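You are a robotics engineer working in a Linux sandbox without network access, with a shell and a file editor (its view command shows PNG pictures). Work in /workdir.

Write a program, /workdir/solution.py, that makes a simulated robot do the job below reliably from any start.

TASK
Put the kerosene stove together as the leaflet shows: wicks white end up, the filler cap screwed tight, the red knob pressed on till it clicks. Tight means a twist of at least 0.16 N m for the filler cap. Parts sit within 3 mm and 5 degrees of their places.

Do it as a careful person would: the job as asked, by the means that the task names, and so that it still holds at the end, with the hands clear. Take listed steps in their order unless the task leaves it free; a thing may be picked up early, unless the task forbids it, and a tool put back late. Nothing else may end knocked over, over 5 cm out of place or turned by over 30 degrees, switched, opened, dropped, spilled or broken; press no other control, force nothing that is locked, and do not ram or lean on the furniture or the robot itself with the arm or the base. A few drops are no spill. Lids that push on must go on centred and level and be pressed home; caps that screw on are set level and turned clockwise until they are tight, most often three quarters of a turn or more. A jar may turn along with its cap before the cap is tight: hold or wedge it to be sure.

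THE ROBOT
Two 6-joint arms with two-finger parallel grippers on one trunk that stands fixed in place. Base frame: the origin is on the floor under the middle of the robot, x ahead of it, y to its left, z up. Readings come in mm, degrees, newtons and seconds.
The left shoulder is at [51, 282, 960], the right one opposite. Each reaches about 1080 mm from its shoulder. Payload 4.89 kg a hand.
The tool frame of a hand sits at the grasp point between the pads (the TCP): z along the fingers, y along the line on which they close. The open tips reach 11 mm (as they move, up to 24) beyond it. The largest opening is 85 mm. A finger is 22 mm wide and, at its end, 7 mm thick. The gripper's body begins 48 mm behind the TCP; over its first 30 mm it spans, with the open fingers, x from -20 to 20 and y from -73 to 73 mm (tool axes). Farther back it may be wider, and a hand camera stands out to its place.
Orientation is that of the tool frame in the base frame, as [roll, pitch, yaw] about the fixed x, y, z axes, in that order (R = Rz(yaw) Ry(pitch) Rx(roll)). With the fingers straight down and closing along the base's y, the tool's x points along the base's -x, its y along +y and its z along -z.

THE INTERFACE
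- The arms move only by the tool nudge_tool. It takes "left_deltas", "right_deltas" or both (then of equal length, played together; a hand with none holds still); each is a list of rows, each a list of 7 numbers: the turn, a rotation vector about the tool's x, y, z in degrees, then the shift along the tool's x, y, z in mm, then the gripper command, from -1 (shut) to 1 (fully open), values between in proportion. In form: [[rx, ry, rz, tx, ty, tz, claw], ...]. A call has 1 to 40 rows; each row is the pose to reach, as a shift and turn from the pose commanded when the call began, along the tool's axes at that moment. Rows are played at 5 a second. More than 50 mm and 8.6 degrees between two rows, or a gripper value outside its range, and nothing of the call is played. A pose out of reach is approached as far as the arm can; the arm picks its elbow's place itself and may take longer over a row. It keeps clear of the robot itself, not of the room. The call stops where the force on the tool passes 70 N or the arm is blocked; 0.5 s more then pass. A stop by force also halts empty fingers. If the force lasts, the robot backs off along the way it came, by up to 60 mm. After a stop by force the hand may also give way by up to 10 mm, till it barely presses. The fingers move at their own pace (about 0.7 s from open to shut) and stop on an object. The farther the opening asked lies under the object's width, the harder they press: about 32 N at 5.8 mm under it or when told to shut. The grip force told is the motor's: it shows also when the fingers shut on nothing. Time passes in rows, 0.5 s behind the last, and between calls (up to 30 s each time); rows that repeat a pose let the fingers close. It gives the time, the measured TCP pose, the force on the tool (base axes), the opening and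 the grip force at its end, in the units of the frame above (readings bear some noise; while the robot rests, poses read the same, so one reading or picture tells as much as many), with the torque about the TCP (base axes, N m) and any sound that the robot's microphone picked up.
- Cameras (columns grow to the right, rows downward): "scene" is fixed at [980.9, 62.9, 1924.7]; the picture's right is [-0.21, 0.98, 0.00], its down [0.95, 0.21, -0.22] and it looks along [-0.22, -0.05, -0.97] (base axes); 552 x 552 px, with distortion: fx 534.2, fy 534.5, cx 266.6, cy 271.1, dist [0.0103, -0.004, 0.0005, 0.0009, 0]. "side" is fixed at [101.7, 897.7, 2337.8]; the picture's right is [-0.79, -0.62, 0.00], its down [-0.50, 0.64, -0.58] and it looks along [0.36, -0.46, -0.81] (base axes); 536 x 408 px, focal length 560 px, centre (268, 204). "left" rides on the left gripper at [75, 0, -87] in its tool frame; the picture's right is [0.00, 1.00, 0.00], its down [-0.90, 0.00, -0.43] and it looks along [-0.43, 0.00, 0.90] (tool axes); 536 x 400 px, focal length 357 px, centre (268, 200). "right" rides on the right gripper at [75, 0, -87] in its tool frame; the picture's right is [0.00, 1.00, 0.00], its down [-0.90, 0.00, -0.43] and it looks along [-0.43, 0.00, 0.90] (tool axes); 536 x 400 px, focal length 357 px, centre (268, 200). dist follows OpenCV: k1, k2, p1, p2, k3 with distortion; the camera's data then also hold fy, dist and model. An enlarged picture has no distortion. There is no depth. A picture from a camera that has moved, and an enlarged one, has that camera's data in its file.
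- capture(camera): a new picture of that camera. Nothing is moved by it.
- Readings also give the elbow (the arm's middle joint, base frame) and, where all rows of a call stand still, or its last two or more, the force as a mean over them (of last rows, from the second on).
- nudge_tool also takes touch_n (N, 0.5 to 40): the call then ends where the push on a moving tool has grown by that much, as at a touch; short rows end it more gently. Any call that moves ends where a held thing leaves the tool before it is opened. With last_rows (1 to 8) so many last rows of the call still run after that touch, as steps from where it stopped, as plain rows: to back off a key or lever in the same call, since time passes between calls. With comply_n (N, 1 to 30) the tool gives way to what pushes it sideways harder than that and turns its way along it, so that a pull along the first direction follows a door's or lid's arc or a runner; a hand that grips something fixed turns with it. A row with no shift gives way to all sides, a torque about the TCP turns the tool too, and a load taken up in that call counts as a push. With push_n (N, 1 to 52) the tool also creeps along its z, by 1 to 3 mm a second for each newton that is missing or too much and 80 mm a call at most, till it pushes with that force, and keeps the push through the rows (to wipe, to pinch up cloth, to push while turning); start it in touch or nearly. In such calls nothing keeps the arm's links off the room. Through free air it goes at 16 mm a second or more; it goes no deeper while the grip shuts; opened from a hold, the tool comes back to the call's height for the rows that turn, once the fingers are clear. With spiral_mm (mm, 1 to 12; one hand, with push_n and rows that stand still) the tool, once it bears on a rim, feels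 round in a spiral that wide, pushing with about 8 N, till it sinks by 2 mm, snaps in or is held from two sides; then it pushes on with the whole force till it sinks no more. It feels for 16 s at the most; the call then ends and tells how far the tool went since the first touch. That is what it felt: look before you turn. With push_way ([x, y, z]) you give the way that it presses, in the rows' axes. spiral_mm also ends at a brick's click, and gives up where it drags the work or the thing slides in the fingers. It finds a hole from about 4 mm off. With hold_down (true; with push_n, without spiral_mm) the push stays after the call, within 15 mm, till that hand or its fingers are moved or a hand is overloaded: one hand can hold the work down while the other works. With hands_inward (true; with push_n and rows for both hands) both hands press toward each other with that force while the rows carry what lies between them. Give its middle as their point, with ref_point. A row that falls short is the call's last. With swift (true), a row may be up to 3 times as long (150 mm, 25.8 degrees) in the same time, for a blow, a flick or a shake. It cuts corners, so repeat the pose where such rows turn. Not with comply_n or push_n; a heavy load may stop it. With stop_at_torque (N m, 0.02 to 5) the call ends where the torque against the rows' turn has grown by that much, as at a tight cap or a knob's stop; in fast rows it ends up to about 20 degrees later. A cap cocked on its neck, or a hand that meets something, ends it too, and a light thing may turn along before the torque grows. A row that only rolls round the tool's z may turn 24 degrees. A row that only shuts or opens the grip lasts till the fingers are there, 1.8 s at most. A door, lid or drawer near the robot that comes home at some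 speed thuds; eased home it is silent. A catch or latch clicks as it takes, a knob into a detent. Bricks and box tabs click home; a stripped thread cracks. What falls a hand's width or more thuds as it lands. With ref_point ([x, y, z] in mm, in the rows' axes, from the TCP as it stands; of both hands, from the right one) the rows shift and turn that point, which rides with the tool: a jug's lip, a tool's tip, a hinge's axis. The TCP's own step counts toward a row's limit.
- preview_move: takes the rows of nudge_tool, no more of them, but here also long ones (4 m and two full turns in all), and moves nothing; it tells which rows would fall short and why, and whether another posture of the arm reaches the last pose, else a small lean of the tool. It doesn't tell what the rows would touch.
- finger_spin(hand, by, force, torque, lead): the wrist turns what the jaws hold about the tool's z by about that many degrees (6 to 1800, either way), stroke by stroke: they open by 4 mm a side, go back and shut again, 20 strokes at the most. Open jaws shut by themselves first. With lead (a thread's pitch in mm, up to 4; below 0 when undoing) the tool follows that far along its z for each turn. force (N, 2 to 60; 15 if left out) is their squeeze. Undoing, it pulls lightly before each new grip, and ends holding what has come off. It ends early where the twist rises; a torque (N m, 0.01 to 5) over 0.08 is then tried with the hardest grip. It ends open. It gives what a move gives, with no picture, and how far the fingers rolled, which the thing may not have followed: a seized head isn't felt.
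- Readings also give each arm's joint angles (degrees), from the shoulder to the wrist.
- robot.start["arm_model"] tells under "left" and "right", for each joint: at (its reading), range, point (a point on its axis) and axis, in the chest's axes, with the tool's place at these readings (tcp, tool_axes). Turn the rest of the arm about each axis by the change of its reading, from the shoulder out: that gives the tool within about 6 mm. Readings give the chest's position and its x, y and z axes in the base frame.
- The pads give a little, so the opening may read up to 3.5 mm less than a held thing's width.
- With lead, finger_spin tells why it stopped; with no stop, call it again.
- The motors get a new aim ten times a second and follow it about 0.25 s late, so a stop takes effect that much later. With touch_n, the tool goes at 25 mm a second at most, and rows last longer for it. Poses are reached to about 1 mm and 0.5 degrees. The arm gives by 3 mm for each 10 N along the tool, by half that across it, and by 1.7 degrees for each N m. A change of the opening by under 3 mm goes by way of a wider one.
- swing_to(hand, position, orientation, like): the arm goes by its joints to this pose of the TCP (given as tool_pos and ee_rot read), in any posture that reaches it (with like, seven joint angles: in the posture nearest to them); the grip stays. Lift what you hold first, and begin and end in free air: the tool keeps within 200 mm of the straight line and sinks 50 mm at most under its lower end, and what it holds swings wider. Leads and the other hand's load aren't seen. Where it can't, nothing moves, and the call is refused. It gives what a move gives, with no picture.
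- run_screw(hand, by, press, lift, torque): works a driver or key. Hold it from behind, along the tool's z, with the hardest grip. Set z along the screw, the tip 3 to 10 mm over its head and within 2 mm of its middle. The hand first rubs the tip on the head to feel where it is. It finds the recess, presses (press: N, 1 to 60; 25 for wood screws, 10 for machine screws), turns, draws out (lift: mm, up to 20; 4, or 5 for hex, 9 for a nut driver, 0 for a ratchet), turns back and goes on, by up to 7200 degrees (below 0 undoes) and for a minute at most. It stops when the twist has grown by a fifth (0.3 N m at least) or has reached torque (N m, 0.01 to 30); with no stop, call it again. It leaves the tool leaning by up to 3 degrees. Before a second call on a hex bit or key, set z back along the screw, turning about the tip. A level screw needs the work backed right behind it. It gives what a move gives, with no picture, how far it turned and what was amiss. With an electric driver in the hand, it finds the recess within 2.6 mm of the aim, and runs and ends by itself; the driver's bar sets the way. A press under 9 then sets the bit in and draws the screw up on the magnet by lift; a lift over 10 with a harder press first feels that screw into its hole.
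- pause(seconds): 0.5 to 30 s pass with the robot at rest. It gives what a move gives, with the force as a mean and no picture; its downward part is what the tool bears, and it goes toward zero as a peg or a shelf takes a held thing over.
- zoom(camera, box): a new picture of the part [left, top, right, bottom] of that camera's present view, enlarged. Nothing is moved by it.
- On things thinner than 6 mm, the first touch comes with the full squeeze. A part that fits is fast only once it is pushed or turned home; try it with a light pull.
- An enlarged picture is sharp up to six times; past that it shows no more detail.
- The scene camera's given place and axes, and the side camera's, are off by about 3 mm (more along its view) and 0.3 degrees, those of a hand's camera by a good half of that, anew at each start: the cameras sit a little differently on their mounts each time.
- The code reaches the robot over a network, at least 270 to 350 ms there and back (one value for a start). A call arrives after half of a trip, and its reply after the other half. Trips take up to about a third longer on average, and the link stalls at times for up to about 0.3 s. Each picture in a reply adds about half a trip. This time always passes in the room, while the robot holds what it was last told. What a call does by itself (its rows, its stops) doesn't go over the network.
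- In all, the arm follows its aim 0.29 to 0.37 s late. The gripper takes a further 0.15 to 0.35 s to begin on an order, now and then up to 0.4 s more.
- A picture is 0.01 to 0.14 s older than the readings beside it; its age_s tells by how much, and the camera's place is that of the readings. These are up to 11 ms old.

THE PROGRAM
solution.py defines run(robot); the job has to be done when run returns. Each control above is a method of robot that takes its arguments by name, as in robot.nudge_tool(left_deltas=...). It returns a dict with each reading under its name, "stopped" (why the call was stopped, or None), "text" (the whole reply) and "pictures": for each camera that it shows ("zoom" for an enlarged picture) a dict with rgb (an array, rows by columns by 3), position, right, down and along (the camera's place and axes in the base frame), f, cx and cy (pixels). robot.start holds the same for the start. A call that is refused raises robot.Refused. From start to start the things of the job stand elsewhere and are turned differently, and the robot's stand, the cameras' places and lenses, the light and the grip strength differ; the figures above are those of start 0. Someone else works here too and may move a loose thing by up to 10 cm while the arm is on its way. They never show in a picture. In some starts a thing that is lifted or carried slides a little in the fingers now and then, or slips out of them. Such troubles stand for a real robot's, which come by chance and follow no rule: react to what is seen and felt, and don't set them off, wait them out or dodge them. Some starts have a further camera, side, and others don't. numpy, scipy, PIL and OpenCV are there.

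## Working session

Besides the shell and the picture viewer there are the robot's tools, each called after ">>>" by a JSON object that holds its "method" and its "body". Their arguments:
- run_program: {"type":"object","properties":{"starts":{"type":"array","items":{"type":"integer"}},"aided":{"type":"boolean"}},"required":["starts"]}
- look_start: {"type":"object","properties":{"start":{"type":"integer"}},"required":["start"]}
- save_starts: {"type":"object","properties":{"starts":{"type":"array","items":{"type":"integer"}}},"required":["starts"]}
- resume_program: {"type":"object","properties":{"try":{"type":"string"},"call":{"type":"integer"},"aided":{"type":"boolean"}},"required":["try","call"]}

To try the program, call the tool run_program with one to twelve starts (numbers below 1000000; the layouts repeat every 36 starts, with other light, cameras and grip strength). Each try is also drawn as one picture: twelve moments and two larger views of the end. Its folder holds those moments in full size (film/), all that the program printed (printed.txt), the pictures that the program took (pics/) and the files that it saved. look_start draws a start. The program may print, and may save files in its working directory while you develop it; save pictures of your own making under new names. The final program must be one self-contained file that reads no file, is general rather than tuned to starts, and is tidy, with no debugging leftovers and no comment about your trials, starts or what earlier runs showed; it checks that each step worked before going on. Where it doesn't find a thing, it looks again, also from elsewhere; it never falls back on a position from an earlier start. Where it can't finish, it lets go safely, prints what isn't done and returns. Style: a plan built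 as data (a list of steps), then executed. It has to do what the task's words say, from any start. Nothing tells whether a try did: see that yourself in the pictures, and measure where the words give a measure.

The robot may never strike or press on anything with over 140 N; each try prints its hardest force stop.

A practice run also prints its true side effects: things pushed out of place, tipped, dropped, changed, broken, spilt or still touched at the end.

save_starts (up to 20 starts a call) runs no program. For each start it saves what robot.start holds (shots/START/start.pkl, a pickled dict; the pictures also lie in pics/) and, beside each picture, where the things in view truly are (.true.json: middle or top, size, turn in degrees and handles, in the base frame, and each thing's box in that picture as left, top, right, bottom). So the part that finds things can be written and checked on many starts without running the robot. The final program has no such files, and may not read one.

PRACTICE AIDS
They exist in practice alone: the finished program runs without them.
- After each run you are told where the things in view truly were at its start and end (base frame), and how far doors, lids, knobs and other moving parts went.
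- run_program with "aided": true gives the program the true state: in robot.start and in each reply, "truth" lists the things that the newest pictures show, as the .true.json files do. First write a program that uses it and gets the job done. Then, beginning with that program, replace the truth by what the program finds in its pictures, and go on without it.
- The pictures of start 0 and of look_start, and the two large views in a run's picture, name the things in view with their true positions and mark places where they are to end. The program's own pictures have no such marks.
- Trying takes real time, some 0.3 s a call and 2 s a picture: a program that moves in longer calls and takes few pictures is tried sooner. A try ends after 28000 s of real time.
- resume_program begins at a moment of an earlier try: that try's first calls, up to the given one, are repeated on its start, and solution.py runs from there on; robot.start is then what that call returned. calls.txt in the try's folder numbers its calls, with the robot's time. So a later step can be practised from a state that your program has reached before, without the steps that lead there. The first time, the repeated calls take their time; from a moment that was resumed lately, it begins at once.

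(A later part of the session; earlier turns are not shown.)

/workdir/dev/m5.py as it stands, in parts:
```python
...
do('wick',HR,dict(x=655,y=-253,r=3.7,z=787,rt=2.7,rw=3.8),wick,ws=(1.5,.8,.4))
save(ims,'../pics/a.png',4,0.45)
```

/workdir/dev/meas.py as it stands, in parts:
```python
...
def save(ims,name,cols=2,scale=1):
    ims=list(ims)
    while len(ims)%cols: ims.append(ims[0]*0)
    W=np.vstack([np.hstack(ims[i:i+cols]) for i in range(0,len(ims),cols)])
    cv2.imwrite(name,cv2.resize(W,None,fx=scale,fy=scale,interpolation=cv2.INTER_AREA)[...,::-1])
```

View /workdir/pics/a.png

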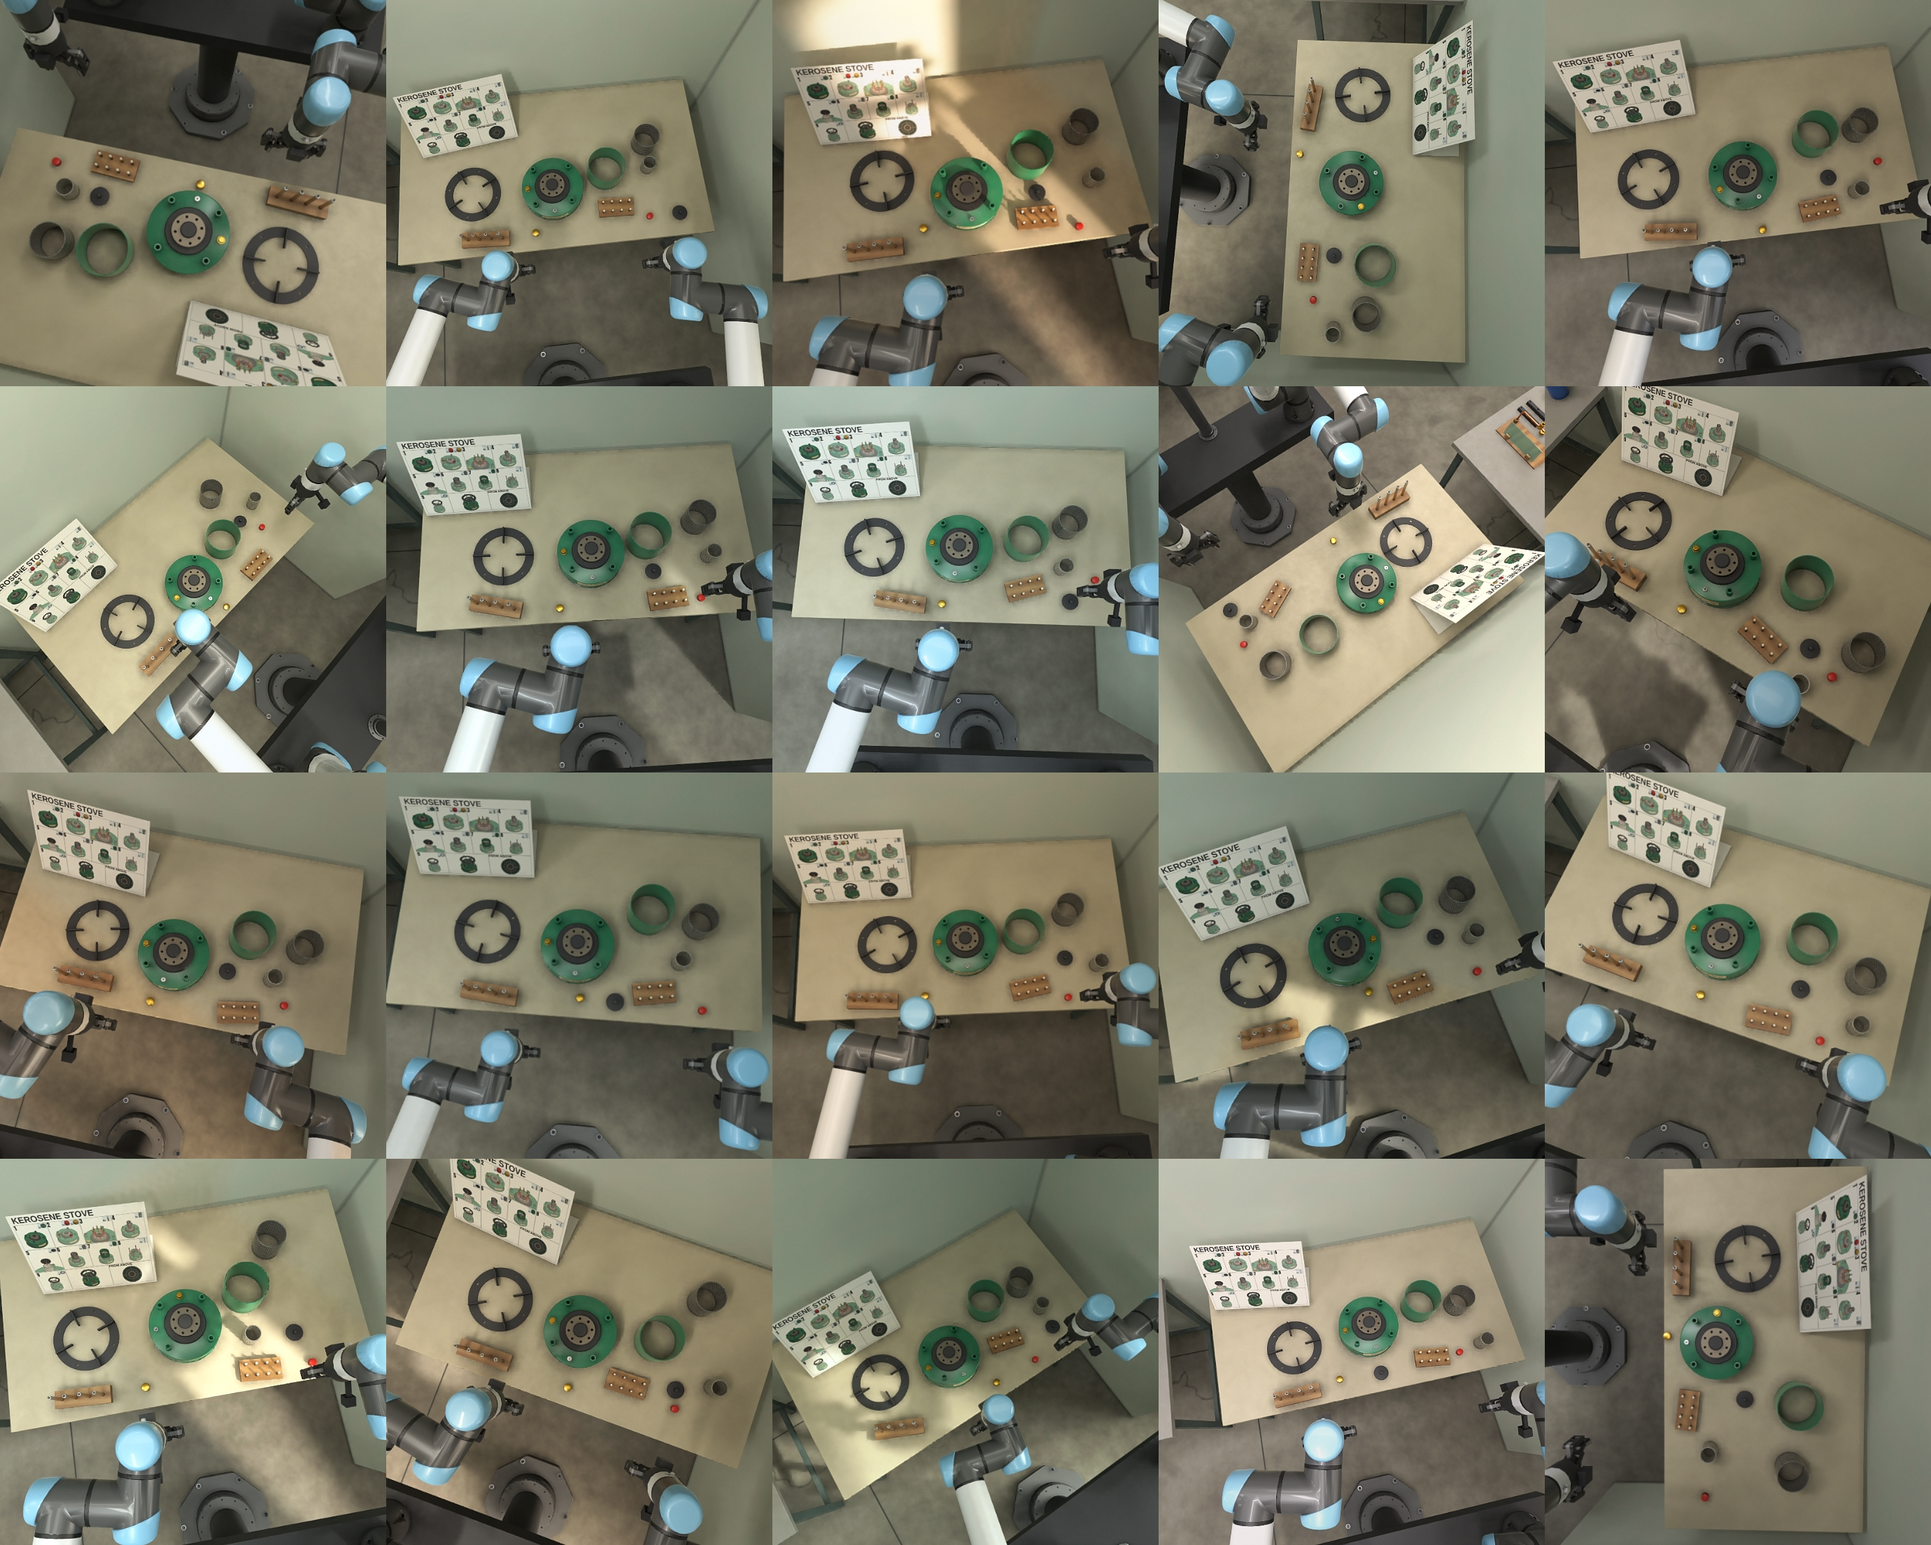

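```bash
cd /workdir && cat > dev/tr.py <<'E'
import json,glob,pickle,numpy as np
def start(s): return pickle.load(open(f'/workdir/shots/{s}/start.pkl','rb'))
def truth(s):
    d={}
    for f in glob.glob(f'/workdir/shots/{s}/pics/*.true.json'):
        for t in json.load(open(f))['things']: d[(t['name'],tuple(t['centre']))]=t
    o={}
    for k in sorted(d): o.setdefault(k[0],[]).append(d[k])
    return o
E
cd dev && python -c "
from tr import *
st=start(0);print({k:(v if k!='rgb' else v.shape) for k,v in st['pictures']['scene'].items()});print(st.keys())
print(json.load(open('/workdir/shots/0/pics/000_scene.true.json')).keys())
for k,v in truth(0).items(): print(v[0])
for s in range(20):
    T=truth(s);print(s,' '.join(f\"{k.split()[0][:4]}{k.split()[-1][:1]}({v[0]['centre'][0]:.0f},{v[0]['centre'][1]:.0f}\"+(f\",{v[0]['yaw']:.0f}\" if k in('stove tank','wick block','post block') else '')+')' for k,v in T.items() if k not in('wick','stove post')))
"
```

```text
{'position': array([ 980.9,   62.9, 1924.7]), 'right': array([-0.213,  0.977,  0.   ]), 'down': array([ 0.9521,  0.2076, -0.2243]), 'along': array([-0.2192, -0.0478, -0.9745]), 'f': 534.2, 'cx': 266.6, 'cy': 271.1, 'fy': 534.5, 'dist': array([ 0.0103, -0.004 ,  0.0005,  0.0009,  0.    ]), 'model': 'radial', 'age_s': 0.109, 'rgb': (552, 552, 3)}
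dict_keys(['stopped', 'text', 'time_s', 'left_tool_pos', 'left_ee_rot', 'left_force', 'left_torque', 'left_finger_gap', 'left_grip_force', 'left_joint angles', 'left_elbow', 'right_tool_pos', 'right_ee_rot', 'right_force', 'right_torque', 'right_finger_gap', 'right_grip_force', 'right_joint angles', 'right_elbow', 'chest position', 'chest axes', 'pictures', 'arm_model'])
dict_keys(['time_s', 'things'])
{'name': 'flame spreader', 'centre': [784.0, -260.0, 753.0], 'size': [62.0, 62.0, 27.0], 'yaw': -93.0, 'tilt': 0, 'foot_top_z': [740.0, 767.0]}
{'name': 'heat shield', 'centre': [948.0, -183.0, 795.0], 'size': [151.0, 151.0, 110.0], 'yaw': -88.0, 'tilt': 0, 'foot_top_z': [740.0, 850.0], 'box': [0, 352, 6, 363]}
{'name': 'inner chimney', 'centre': [788.0, -356.0, 777.0], 'size': [56.0, 56.0, 75.0], 'yaw': 46.0, 'tilt': 0, 'foot_top_z': [740.0, 815.0]}
{'name': 'outer chimney', 'centre': [955.0, -352.0, 787.0], 'size': [106.0, 106.0, 95.0], 'yaw': -153.0, 'tilt': 0, 'foot_top_z': [740.0, 835.0]}
{'name': 'stove post', 'centre': [670.0, 342.0, 818.0], 'size': [12.0, 12.0, 146.0], 'yaw': -93.0, 'tilt': 0, 'foot_top_z': [745.0, 891.0], 'box': [351, 160, 397, 225]}
{'name': 'stove tank', 'centre': [841.0, 45.0, 794.0], 'size': [248.0, 248.0, 108.0], 'yaw': -93.0, 'tilt': 0, 'foot_top_z': [740.0, 848.0], 'box': [0, 195, 208, 398]}
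{'name': 'wick', 'centre': [653.0, -288.0, 766.0], 'size': [8.0, 8.0, 42.0], 'yaw': -93.0, 'tilt': 0, 'foot_top_z': [745.0, 787.0]}
0 flams(784,-260) heats(948,-183) innec(788,-356) outec(955,-352) stovt(841,45,-93)
1 flams(751,-566) heats(958,-278) innec(962,-462) outec(1075,-463) stovt(900,-50,-90)
2 flams(850,-265) heats(978,-251) innec(869,-467) outec(1066,-461) stovt(871,-9,-88)
3 flams(807,-312) heats(962,-333) innec(816,-592) outec(937,-519) stovt(865,-25,113)
4 flams(803,-308) heats(964,-269) innec(739,-402) outec(982,-447) stovt(840,18,-62)
5 flams(872,-296) heats(858,-144) innec(893,-408) outec(1061,-283) stovt(806,94,-92)
6 flams(834,-199) heats(960,-182) innec(883,-417) outec(1028,-386) stovt(908,39,-91)
7 flams(697,-307) heats(923,-130) innec(825,-276) outec(996,-299) stovt(882,119,-98)
8 flams(679,-362) heats(989,-108) innec(774,-318) outec(982,-316) stovt(931,171,179)
9 flams(774,-278) heats(941,-171) innec(652,-294) outec(833,-417) stovt(854,89,-91)
10 flams(821,-245) heats(956,-304) innec(823,-404) outec(953,-496) stovt(835,-44,-98)
11 flams(721,-93) heats(1046,-194) innec(876,-309) outec(1019,-370) stovt(900,50,-90)
12 flams(811,-347) heats(910,-182) innec(780,-467) outec(996,-366) stovt(880,42,-87)
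13 flams(845,-340) heats(989,-240) innec(811,-462) outec(966,-455) stovt(882,-5,88)
14 flams(867,-250) heats(1029,-232) innec(805,-451) outec(965,-434) stovt(930,47,-92)
15 flams(782,-332) heats(960,-179) innec(792,-171) outec(1128,-305) stovt(864,49,-178)
16 flams(798,-355) heats(939,-230) innec(851,-474) outec(1131,-344) stovt(873,34,-91)
17 flams(741,-332) heats(982,-140) innec(840,-335) outec(977,-318) stovt(861,118,-88)
18 flams(734,-79) heats(993,-310) innec(772,-530) outec(965,-478) stovt(934,-67,-86)
19 flams(903,-170) heats(1084,-179) innec(778,-351) outec(1064,-412) stovt(806,32,-91)
```

```bash
cd /workdir/dev && python -c "
from tr import *
import cv2
ims=[]
for s in range(20):
    st=start(s);P=st['pictures'];p=P['scene']
    print(s,list(P),p['rgb'].shape,p.get('model'),p.get('dist'),[(P[h].get('model'),P[h]['f'],P[h]['rgb'].shape) for h in ('left','right')], st['left_tool_pos'],st['right_tool_pos'],st['chest position'])
"
```

```text
0 ['scene', 'right', 'left', 'side'] (552, 552, 3) radial [ 0.0103 -0.004   0.0005  0.0009  0.    ] [(None, 357.4, (400, 536, 3)), (None, 357.4, (400, 536, 3))] [617.9, 249.5, 1032.6] [536.1, -344.6, 1074.4] [-0.2, -0.1, 959.9]
1 ['scene', 'right', 'left', 'side'] (552, 552, 3) radial [ 0.0103 -0.004   0.0005  0.0009  0.    ] [(None, 357.4, (400, 536, 3)), (None, 357.4, (400, 536, 3))] [552.2, 95.7, 1052.8] [529.0, -377.4, 1095.0] [0.1, 0.0, 960.0]
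2 ['scene', 'right', 'left', 'side'] (552, 552, 3) radial [ 0.0103 -0.004   0.0005  0.0009  0.    ] [(None, 357.4, (400, 536, 3)), (None, 357.4, (400, 536, 3))] [546.6, 125.0, 1027.8] [588.3, -392.5, 1012.6] [0.0, -0.2, 960.1]
3 ['scene', 'right', 'left', 'side'] (552, 552, 3) radial [ 0.0103 -0.004   0.0005  0.0009  0.    ] [(None, 357.4, (400, 536, 3)), (None, 357.4, (400, 536, 3))] [551.1, 100.8, 1031.7] [635.5, -459.9, 1107.7] [0.1, -0.1, 959.9]
4 ['scene', 'right', 'left', 'side'] (552, 552, 3) radial [ 0.0103 -0.004   0.0005  0.0009  0.    ] [(None, 357.4, (400, 536, 3)), (None, 357.4, (400, 536, 3))] [545.2, 130.2, 1058.0] [629.6, -375.2, 1105.6] [0.0, -0.1, 960.0]
5 ['scene', 'right', 'left', 'side'] (552, 552, 3) radial [ 0.0103 -0.004   0.0005  0.0009  0.    ] [(None, 357.4, (400, 536, 3)), (None, 357.4, (400, 536, 3))] [641.6, 290.4, 1104.2] [711.0, -365.7, 1013.6] [-0.1, 0.0, 959.9]
6 ['scene', 'right', 'left', 'side'] (552, 552, 3) radial [ 0.0103 -0.004   0.0005  0.0009  0.    ] [(None, 357.4, (400, 536, 3)), (None, 357.4, (400, 536, 3))] [544.8, 132.1, 1075.1] [687.3, -316.7, 1026.7] [-0.1, -0.1, 960.2]
7 ['scene', 'right', 'left', 'side'] (552, 552, 3) radial [ 0.0103 -0.004   0.0005  0.0009  0.    ] [(None, 357.4, (400, 536, 3)), (None, 357.4, (400, 536, 3))] [540.2, 150.0, 1088.1] [694.2, -291.9, 1034.2] [-0.1, -0.0, 960.0]
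8 ['scene', 'right', 'left', 'side'] (552, 552, 3) radial [ 0.0103 -0.004   0.0005  0.0009  0.    ] [(None, 357.4, (400, 536, 3)), (None, 357.4, (400, 536, 3))] [698.0, 242.8, 1026.6] [577.5, -251.9, 1079.1] [-0.0, -0.1, 959.9]
9 ['scene', 'right', 'left', 'side'] (552, 552, 3) radial [ 0.0103 -0.004   0.0005  0.0009  0.    ] [(None, 357.4, (400, 536, 3)), (None, 357.4, (400, 536, 3))] [531.2, 179.1, 1109.8] [515.5, -219.7, 1108.1] [-0.1, 0.1, 959.9]
10 ['scene', 'right', 'left', 'side'] (552, 552, 3) radial [ 0.0103 -0.004   0.0005  0.0009  0.    ] [(None, 357.4, (400, 536, 3)), (None, 357.4, (400, 536, 3))] [551.5, 99.0, 1104.5] [580.0, -333.6, 1015.1] [-0.1, -0.0, 960.0]
11 ['scene', 'right', 'left', 'side'] (552, 552, 3) radial [ 0.0103 -0.004   0.0005  0.0009  0.    ] [(None, 357.4, (400, 536, 3)), (None, 357.4, (400, 536, 3))] [524.3, 197.8, 1031.0] [524.7, -312.2, 1108.3] [0.1, -0.0, 959.8]
12 ['scene', 'right', 'left', 'side'] (552, 552, 3) radial [ 0.0103 -0.004   0.0005  0.0009  0.    ] [(None, 357.4, (400, 536, 3)), (None, 357.4, (400, 536, 3))] [531.7, 176.7, 1119.8] [596.7, -350.3, 1083.5] [0.0, -0.0, 960.1]
13 ['scene', 'right', 'left', 'side'] (552, 552, 3) radial [ 0.0103 -0.004   0.0005  0.0009  0.    ] [(None, 357.4, (400, 536, 3)), (None, 357.4, (400, 536, 3))] [546.4, 125.1, 1043.4] [623.4, -410.7, 1038.3] [-0.1, -0.0, 960.0]
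14 ['scene', 'right', 'left', 'side'] (552, 552, 3) radial [ 0.0103 -0.004   0.0005  0.0009  0.    ] [(None, 357.4, (400, 536, 3)), (None, 357.4, (400, 536, 3))] [540.2, 150.4, 1020.7] [609.8, -326.4, 1043.5] [-0.0, -0.0, 959.9]
15 ['scene', 'right', 'left', 'side'] (552, 552, 3) radial [ 0.0103 -0.004   0.0005  0.0009  0.    ] [(None, 357.4, (400, 536, 3)), (None, 357.4, (400, 536, 3))] [530.0, 182.3, 1056.4] [613.0, -283.6, 1018.2] [0.0, -0.1, 960.1]
16 ['scene', 'right', 'left', 'side'] (552, 552, 3) radial [ 0.0103 -0.004   0.0005  0.0009  0.    ] [(None, 357.4, (400, 536, 3)), (None, 357.4, (400, 536, 3))] [596.4, 169.9, 1060.0] [553.4, -273.3, 1032.6] [-0.0, 0.1, 960.0]
17 ['scene', 'right', 'left', 'side'] (552, 552, 3) radial [ 0.0103 -0.004   0.0005  0.0009  0.    ] [(None, 357.4, (400, 536, 3)), (None, 357.4, (400, 536, 3))] [537.1, 160.2, 1045.3] [614.3, -221.1, 1052.5] [0.1, -0.1, 960.0]
18 ['scene', 'right', 'left', 'side'] (552, 552, 3) radial [ 0.0103 -0.004   0.0005  0.0009  0.    ] [(None, 357.4, (400, 536, 3)), (None, 357.4, (400, 536, 3))] [536.2, 163.4, 1120.3] [518.1, -352.2, 1062.3] [-0.1, 0.0, 960.2]
19 ['scene', 'right', 'left', 'side'] (552, 552, 3) radial [ 0.0103 -0.004   0.0005  0.0009  0.    ] [(None, 357.4, (400, 536, 3)), (None, 357.4, (400, 536, 3))] [638.3, 275.7, 1080.0] [494.0, -264.7, 1107.9] [0.0, -0.1, 960.1]
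```

```bash
cd /workdir/dev && cat > c1.py <<'E'
from tr import *
import cv2
from meas import save
def proj(p,P):
    A=np.array([p['right'],p['down'],p['along']]).T;Q=(P-p['position'])@A
    x,y=Q[...,0]/Q[...,2],Q[...,1]/Q[...,2];k1,k2,p1,p2,k3=p.get('dist',np.zeros(5));r2=x*x+y*y;g=1+r2*(k1+r2*(k2+r2*k3))
    return np.stack([p['f']*(x*g+2*p1*x*y+p2*(r2+2*x*x))+p['cx']-.5,p.get('fy',p['f'])*(y*g+p1*(r2+2*y*y)+2*p2*x*y)+p['cy']-.5],-1)
ims=[]
for s in range(20):
    p=start(s)['pictures']['scene']
    X,Y=np.meshgrid(np.arange(1250,550,-2.),np.arange(700,-750,-2.),indexing='ij')
    uv=proj(p,np.stack([X,Y,0*X+745],-1)).astype('f4')
    im=cv2.remap(p['rgb'],uv[...,0],uv[...,1],cv2.INTER_CUBIC)
    for x in range(600,1250,100): im[(1250-x)//2,::8]=(255,0,255)
    for y in range(-700,700,100): im[::8,(700-y)//2]=(255,0,255) if y else (0,0,255)
    cv2.putText(im,str(s),(5,340),0,1,(255,255,0),2);ims.append(im)
save(ims,'../pics/a.png',4,0.68)
E
python c1.py
```

```text
(no output)
```

View /workdir/pics/a.png

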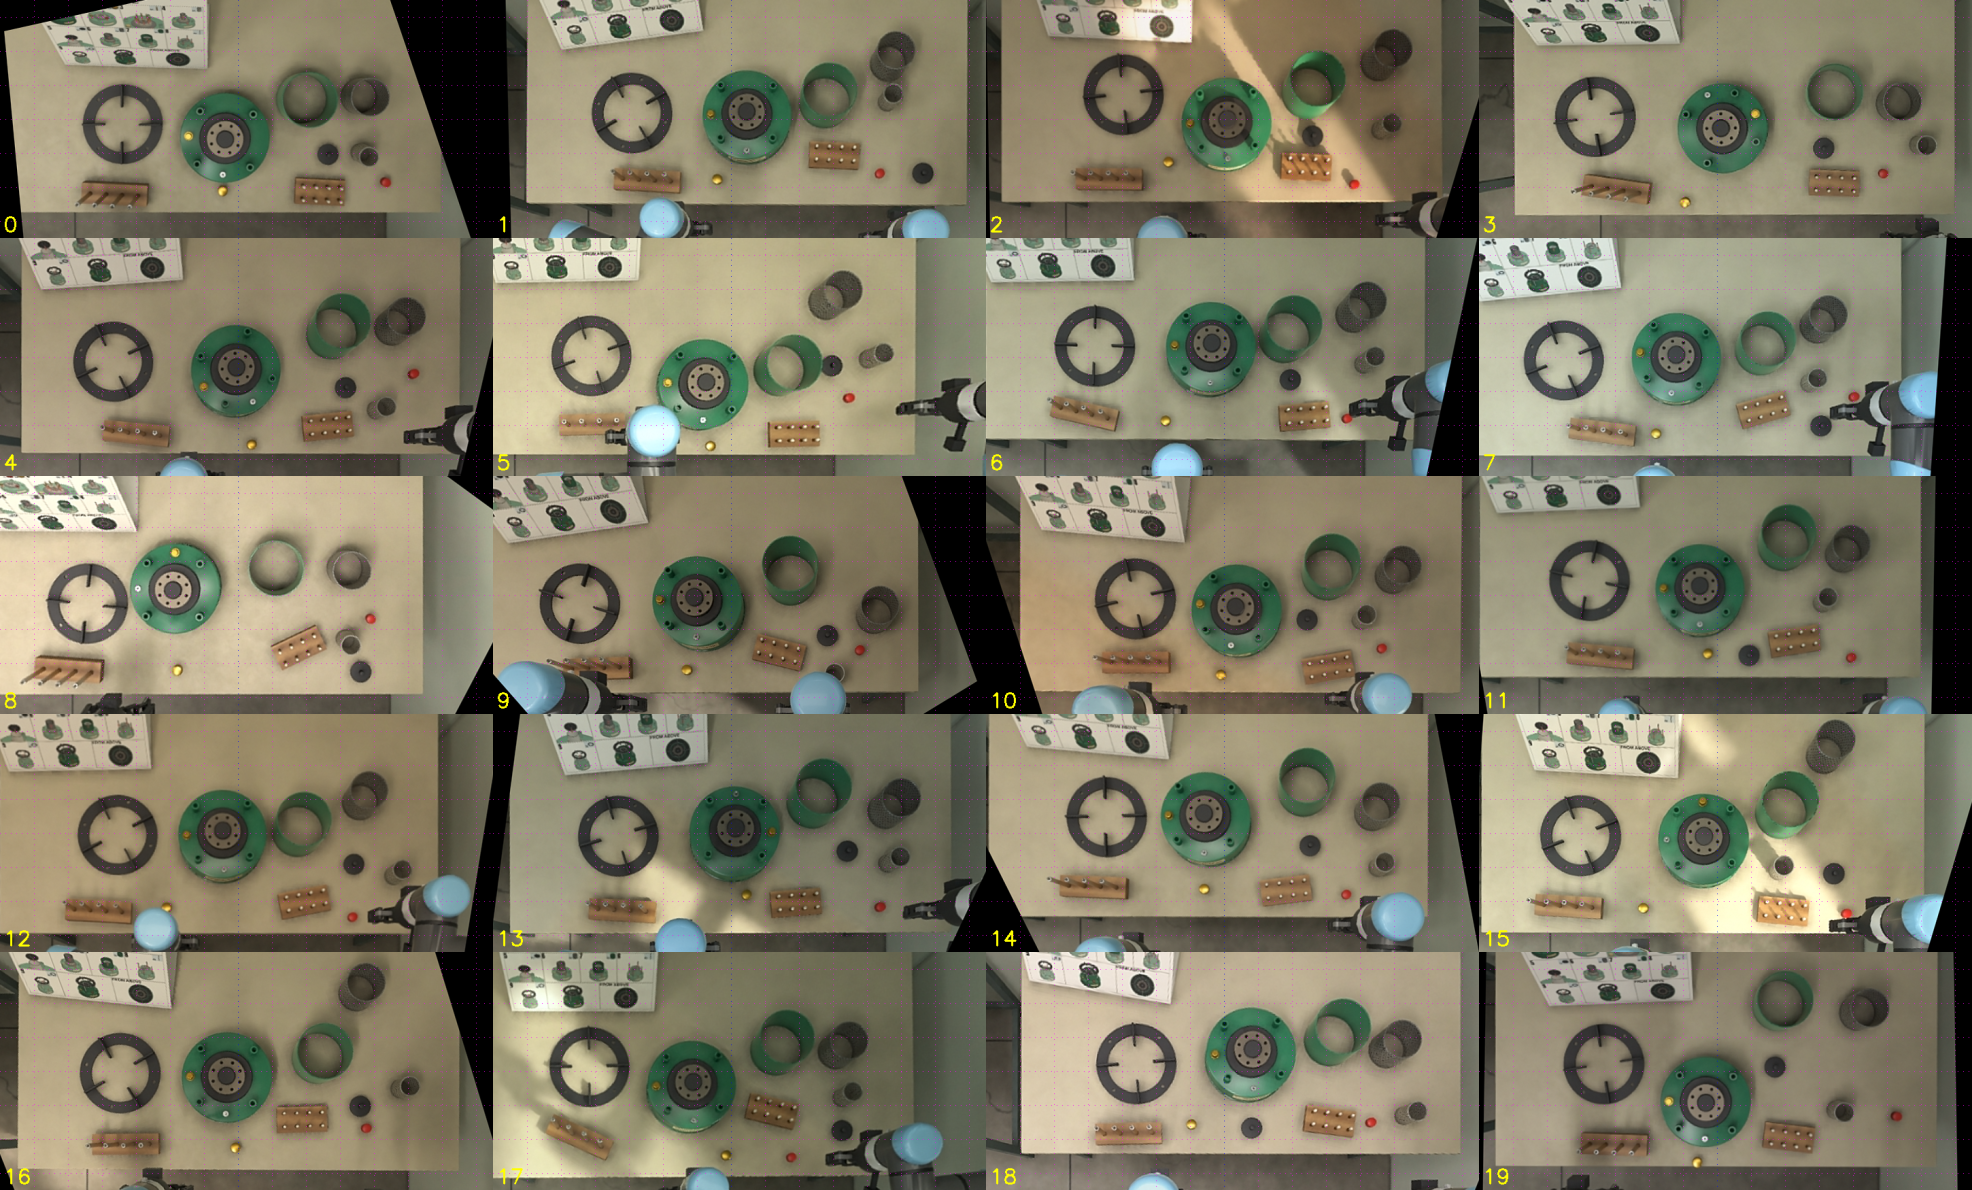

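```bash
cd /workdir/dev && cat > c2.py <<'E'
from tr import *
import cv2
from meas import save
exec(open('c1.py').read().split('ims=[]')[0])
ims=[]
for s in (2,8,15,17,19,13):
    p=start(s)['pictures']['scene']
    X,Y=np.meshgrid(np.arange(1200,580,-2.5),np.arange(600,-700,-2.5),indexing='ij')
    uv=proj(p,np.stack([X,Y,0*X+745],-1)).astype('f4')
    im=cv2.remap(p['rgb'],uv[...,0],uv[...,1],cv2.INTER_LINEAR)
    L=np.log(im.astype('f4')+6);m=np.median(L[40:200,60:450].reshape(-1,3),0);L-=m
    l=L.mean(-1);rg=L[...,0]-L[...,1];gb=L[...,1]-L[...,2]
    print(s,np.exp(m))
    ims.append(im)
    for f,k in((l,1.2),(rg,.5),(gb,.5)):
        ims.append(cv2.applyColorMap(np.clip(128+f/k*127,0,255).astype('u1'),cv2.COLORMAP_JET)[...,::-1])
save(ims,'../pics/a.png',4,0.95)
E
python c2.py
```

```text
2 [128.99998  120.000015  88.00001 ]
8 [191.00002 176.00002 144.     ]
15 [167.99998 160.99998 127.00003]
17 [106.000015 104.999985  81.99999 ]
19 [134.00005  125.00001  104.999985]
13 [114.00001  111.999985  92.      ]
```

View /workdir/pics/a.png

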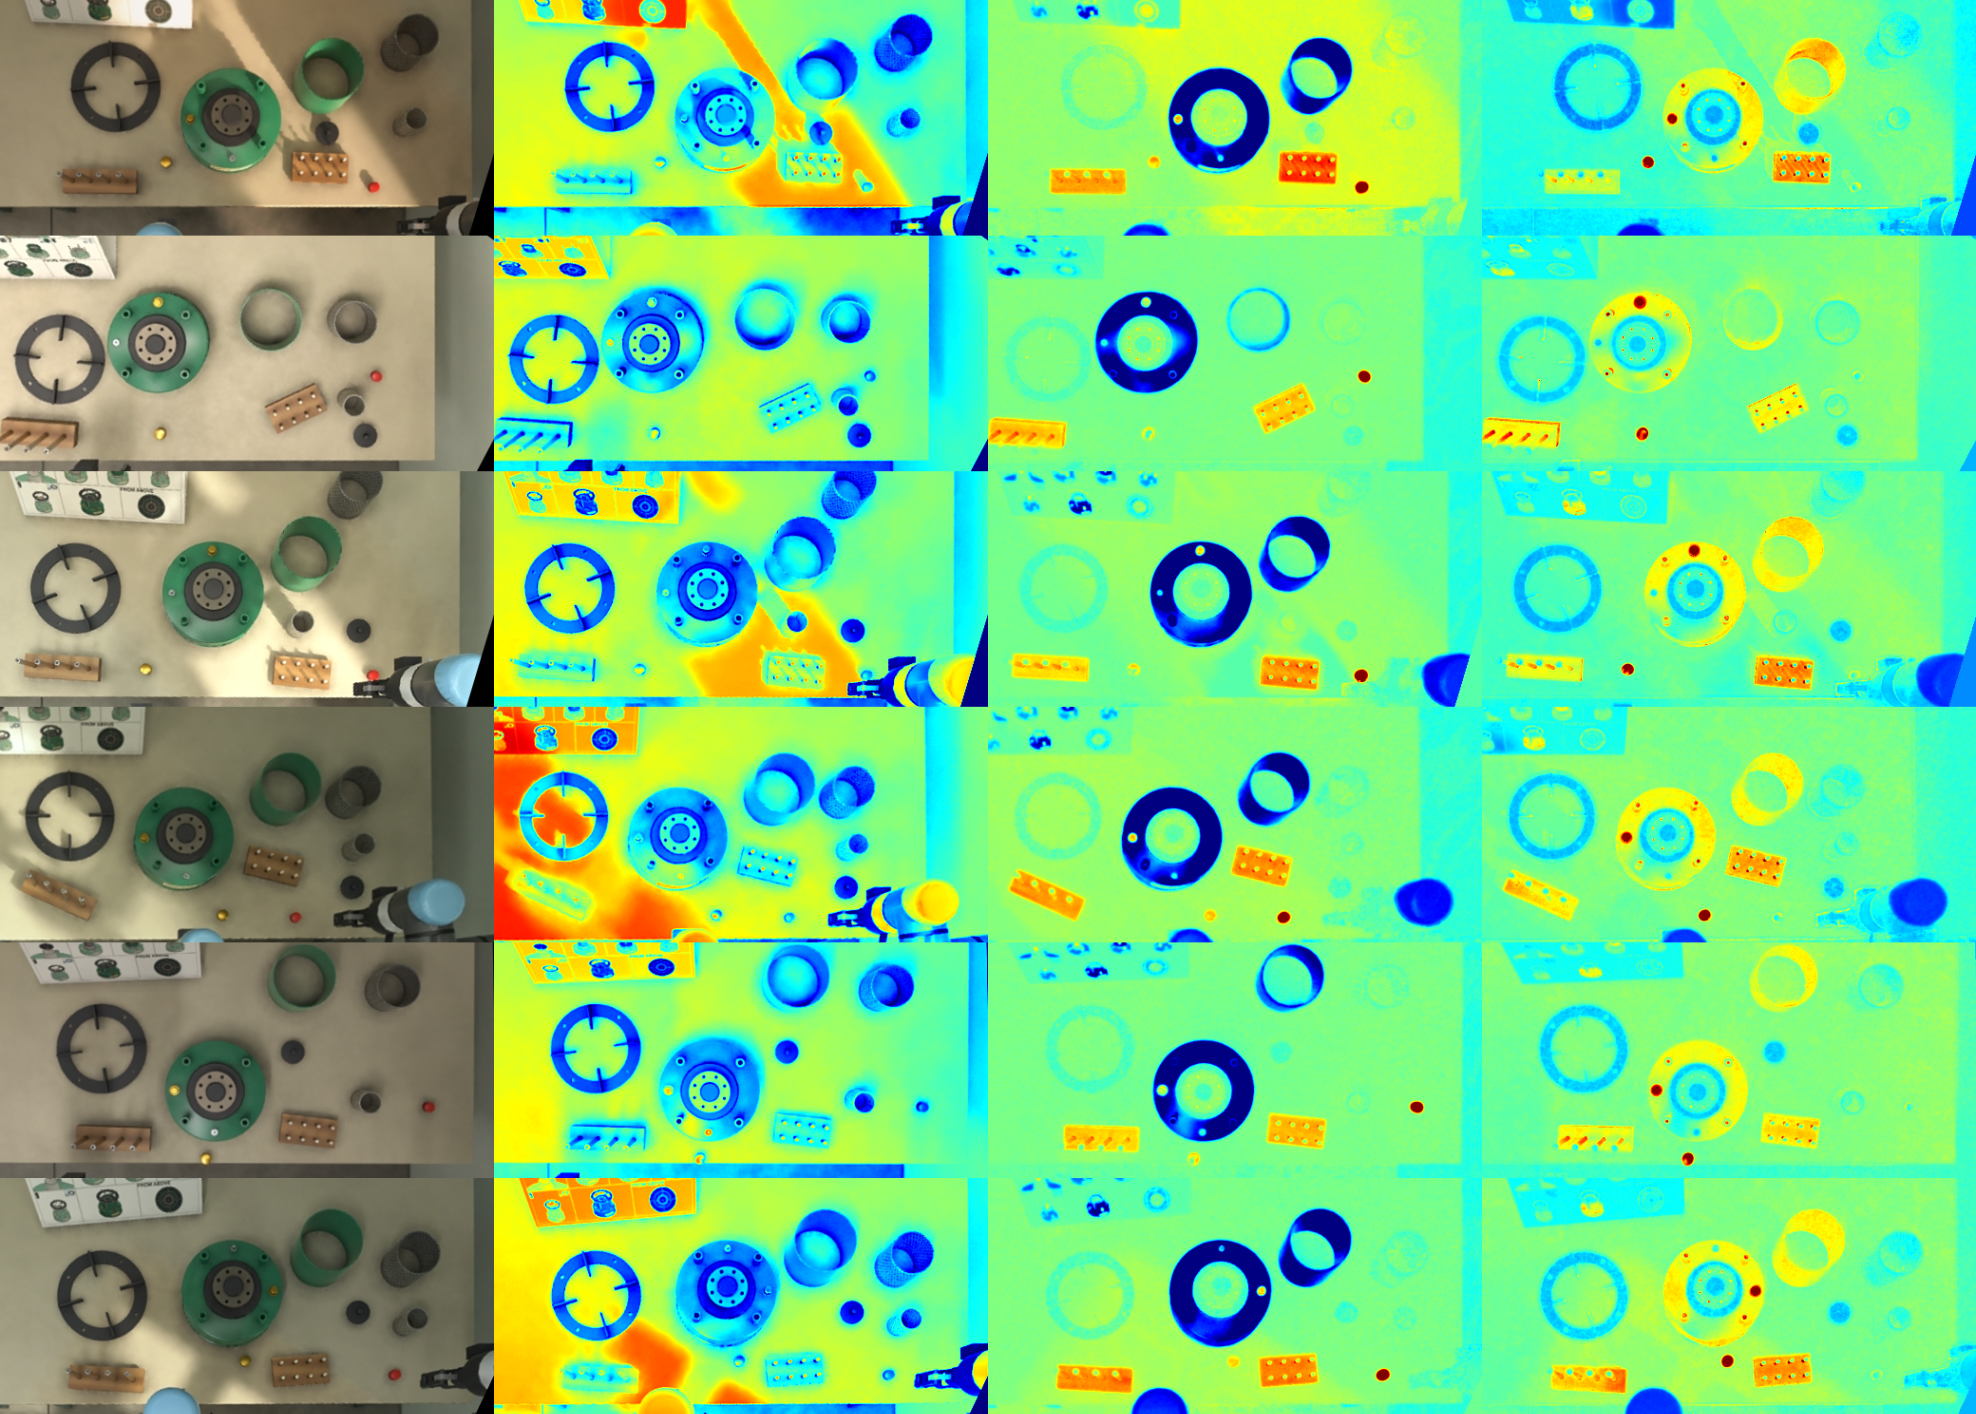

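```bash
cd /workdir/dev && python - <<'E'
import pickle,cv2
from meas import save
ims=[]
for run,sel in(('009',None),('010',None),('011',None),('012',None)):
    log=pickle.load(open(f'../runs/{run}_start0/log.pkl','rb'))
    print(run,[(i,l['tag']) for i,l in enumerate(log)])
def g(run,i):
    l=pickle.load(open(f'../runs/{run}_start0/log.pkl','rb'))[i];im=cv2.resize(l['pic']['rgb'],(536,400));cv2.putText(im,f"{run} {i} {l['tag']}",(5,20),0,.7,(255,255,0),2);return im
save([g(*a) for a in[('009',0),('009',3),('009',4),('009',8),('010',0),('010',2),('010',3),('011',2),('011',6),('011',10),('011',14),('011',16),('012',1),('012',4),('012',6),('012',8)]],'../pics/a.png',4,0.9)
E
```

```text
009 [(0, 'knob'), (1, 'knob'), (2, 'knob'), (3, 'knob'), (4, 'cap'), (5, 'cap'), (6, 'cap'), (7, 'cap'), (8, 'cap'), (9, 'cap')]
010 [(0, 'wick'), (1, 'wick'), (2, 'wick'), (3, 'done')]
011 [(0, 'inner'), (1, 'inner'), (2, 'inner'), (3, 'inner'), (4, 'spreader'), (5, 'spreader'), (6, 'spreader'), (7, 'spreader'), (8, 'outer'), (9, 'outer'), (10, 'outer'), (11, 'outer'), (12, 'shield'), (13, 'shield'), (14, 'shield'), (15, 'shield'), (16, 'post'), (17, 'all')]
012 [(0, 'ring'), (1, 'ring'), (2, 'ring'), (3, 'ring'), (4, 'ring'), (5, 'ring'), (6, 'hand'), (7, 'hand'), (8, 'hand'), (9, 'hand'), (10, 'hand')]
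```

View /workdir/pics/a.png

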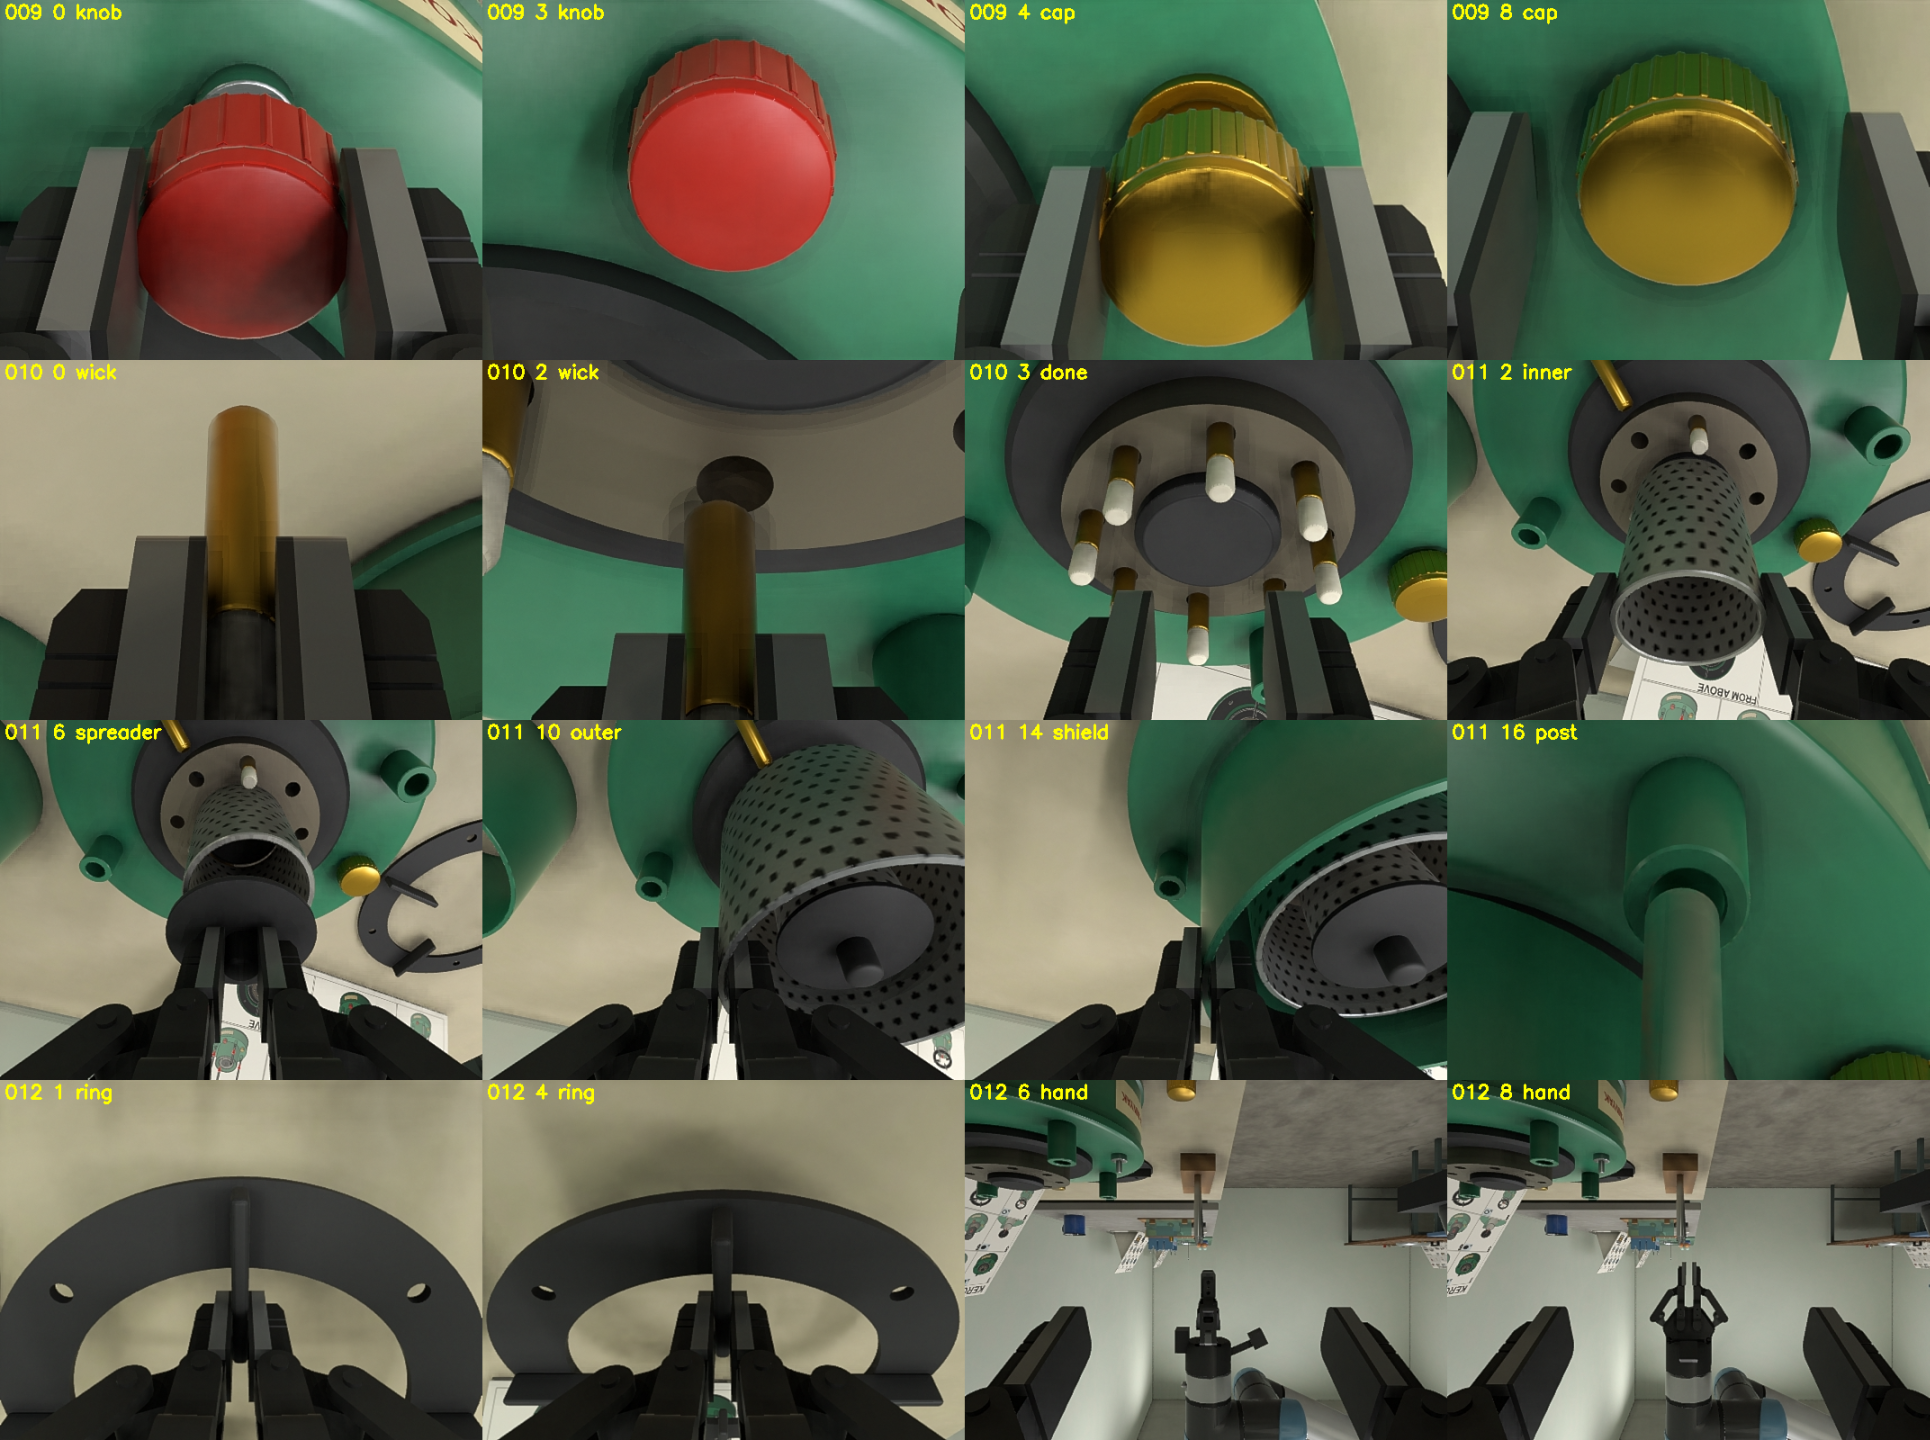

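```bash
cd /workdir/dev && python - <<'E'
import pickle,cv2,numpy as np
from meas import save
log=pickle.load(open('../runs/005_start0/log.pkl','rb'))
print([(i,l['tag'],round(l['pic']['f'])) for i,l in enumerate(log)])
M=np.array([[0,1,0],[-0.9025,0,-0.4306],[-0.4306,0,0.9025]]).T
from scipy.spatial.transform import Rotation as Rot
for h in('left','right'):
  D=[];W=[]
  for l in log:
    if l['hand']!=h: continue
    p=l['pic'];A=np.array([p['right'],p['down'],p['along']]).T
    W.append(Rot.from_matrix(l['R'].T@A@M.T).as_rotvec(degrees=True));D.append(p['position']-l['p']-l['R']@[75,0,-87])
  print(h,np.mean(D,0),np.std(D,0),np.mean(W,0),np.std(W,0))
E
```

```text
[(0, 'tankL', 357), (1, 'tankL', 715), (2, 'tankL', 357), (3, 'tankL', 715), (4, 'tankL', 357), (5, 'tankL', 715), (6, 'tankL', 357), (7, 'tankL', 715), (8, 'tankL', 357), (9, 'tankL', 715), (10, 'tankL', 357), (11, 'tankL', 715), (12, 'cap', 1787), (13, 'cap', 1787), (14, 'cap', 1787), (15, 'post', 357), (16, 'post', 1070), (17, 'post', 357), (18, 'post', 1070), (19, 'post', 357), (20, 'post', 1070), (21, 'ring', 357), (22, 'ring', 357), (23, 'ring', 357), (24, 'tankR', 357), (25, 'tankR', 715), (26, 'tankR', 357), (27, 'tankR', 715), (28, 'tankR', 357), (29, 'tankR', 715), (30, 'tankR', 357), (31, 'tankR', 715), (32, 'spindle', 1787), (33, 'spindle', 1787), (34, 'spindle', 1787), (35, 'neck', 1787), (36, 'neck', 1787), (37, 'neck', 1787), (38, 'wick', 715), (39, 'wick', 1787), (40, 'wick', 715), (41, 'wick', 1787), (42, 'wick', 715), (43, 'wick', 1787), (44, 'knob', 357), (45, 'knob', 1787), (46, 'knob', 357), (47, 'knob', 1787), (48, 'knob', 357), (49, 'knob', 1787), (50, 'spreader', 1430), (51, 'spreader', 1430), (52, 'spreader', 1430), (53, 'inner', 715), (54, 'inner', 715), (55, 'inner', 715), (56, 'outer',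 715), (57, 'outer', 715), (58, 'outer', 715), (59, 'shield', 357), (60, 'shield', 357), (61, 'shield', 357)]
left [ 0.48836643 -1.3344724   0.40578537] [0.31942244 0.37243184 0.5657259 ] [-0.03273802  0.02714262 -0.03613809] [0.12111983 0.11071612 0.12525083]
right [ 0.31814022  0.00326234 -1.03864304] [0.72562039 0.74286511 0.42281622] [-0.02971662 -0.05914475 -0.02319468] [0.1888643  0.10062884 0.10182879]
```

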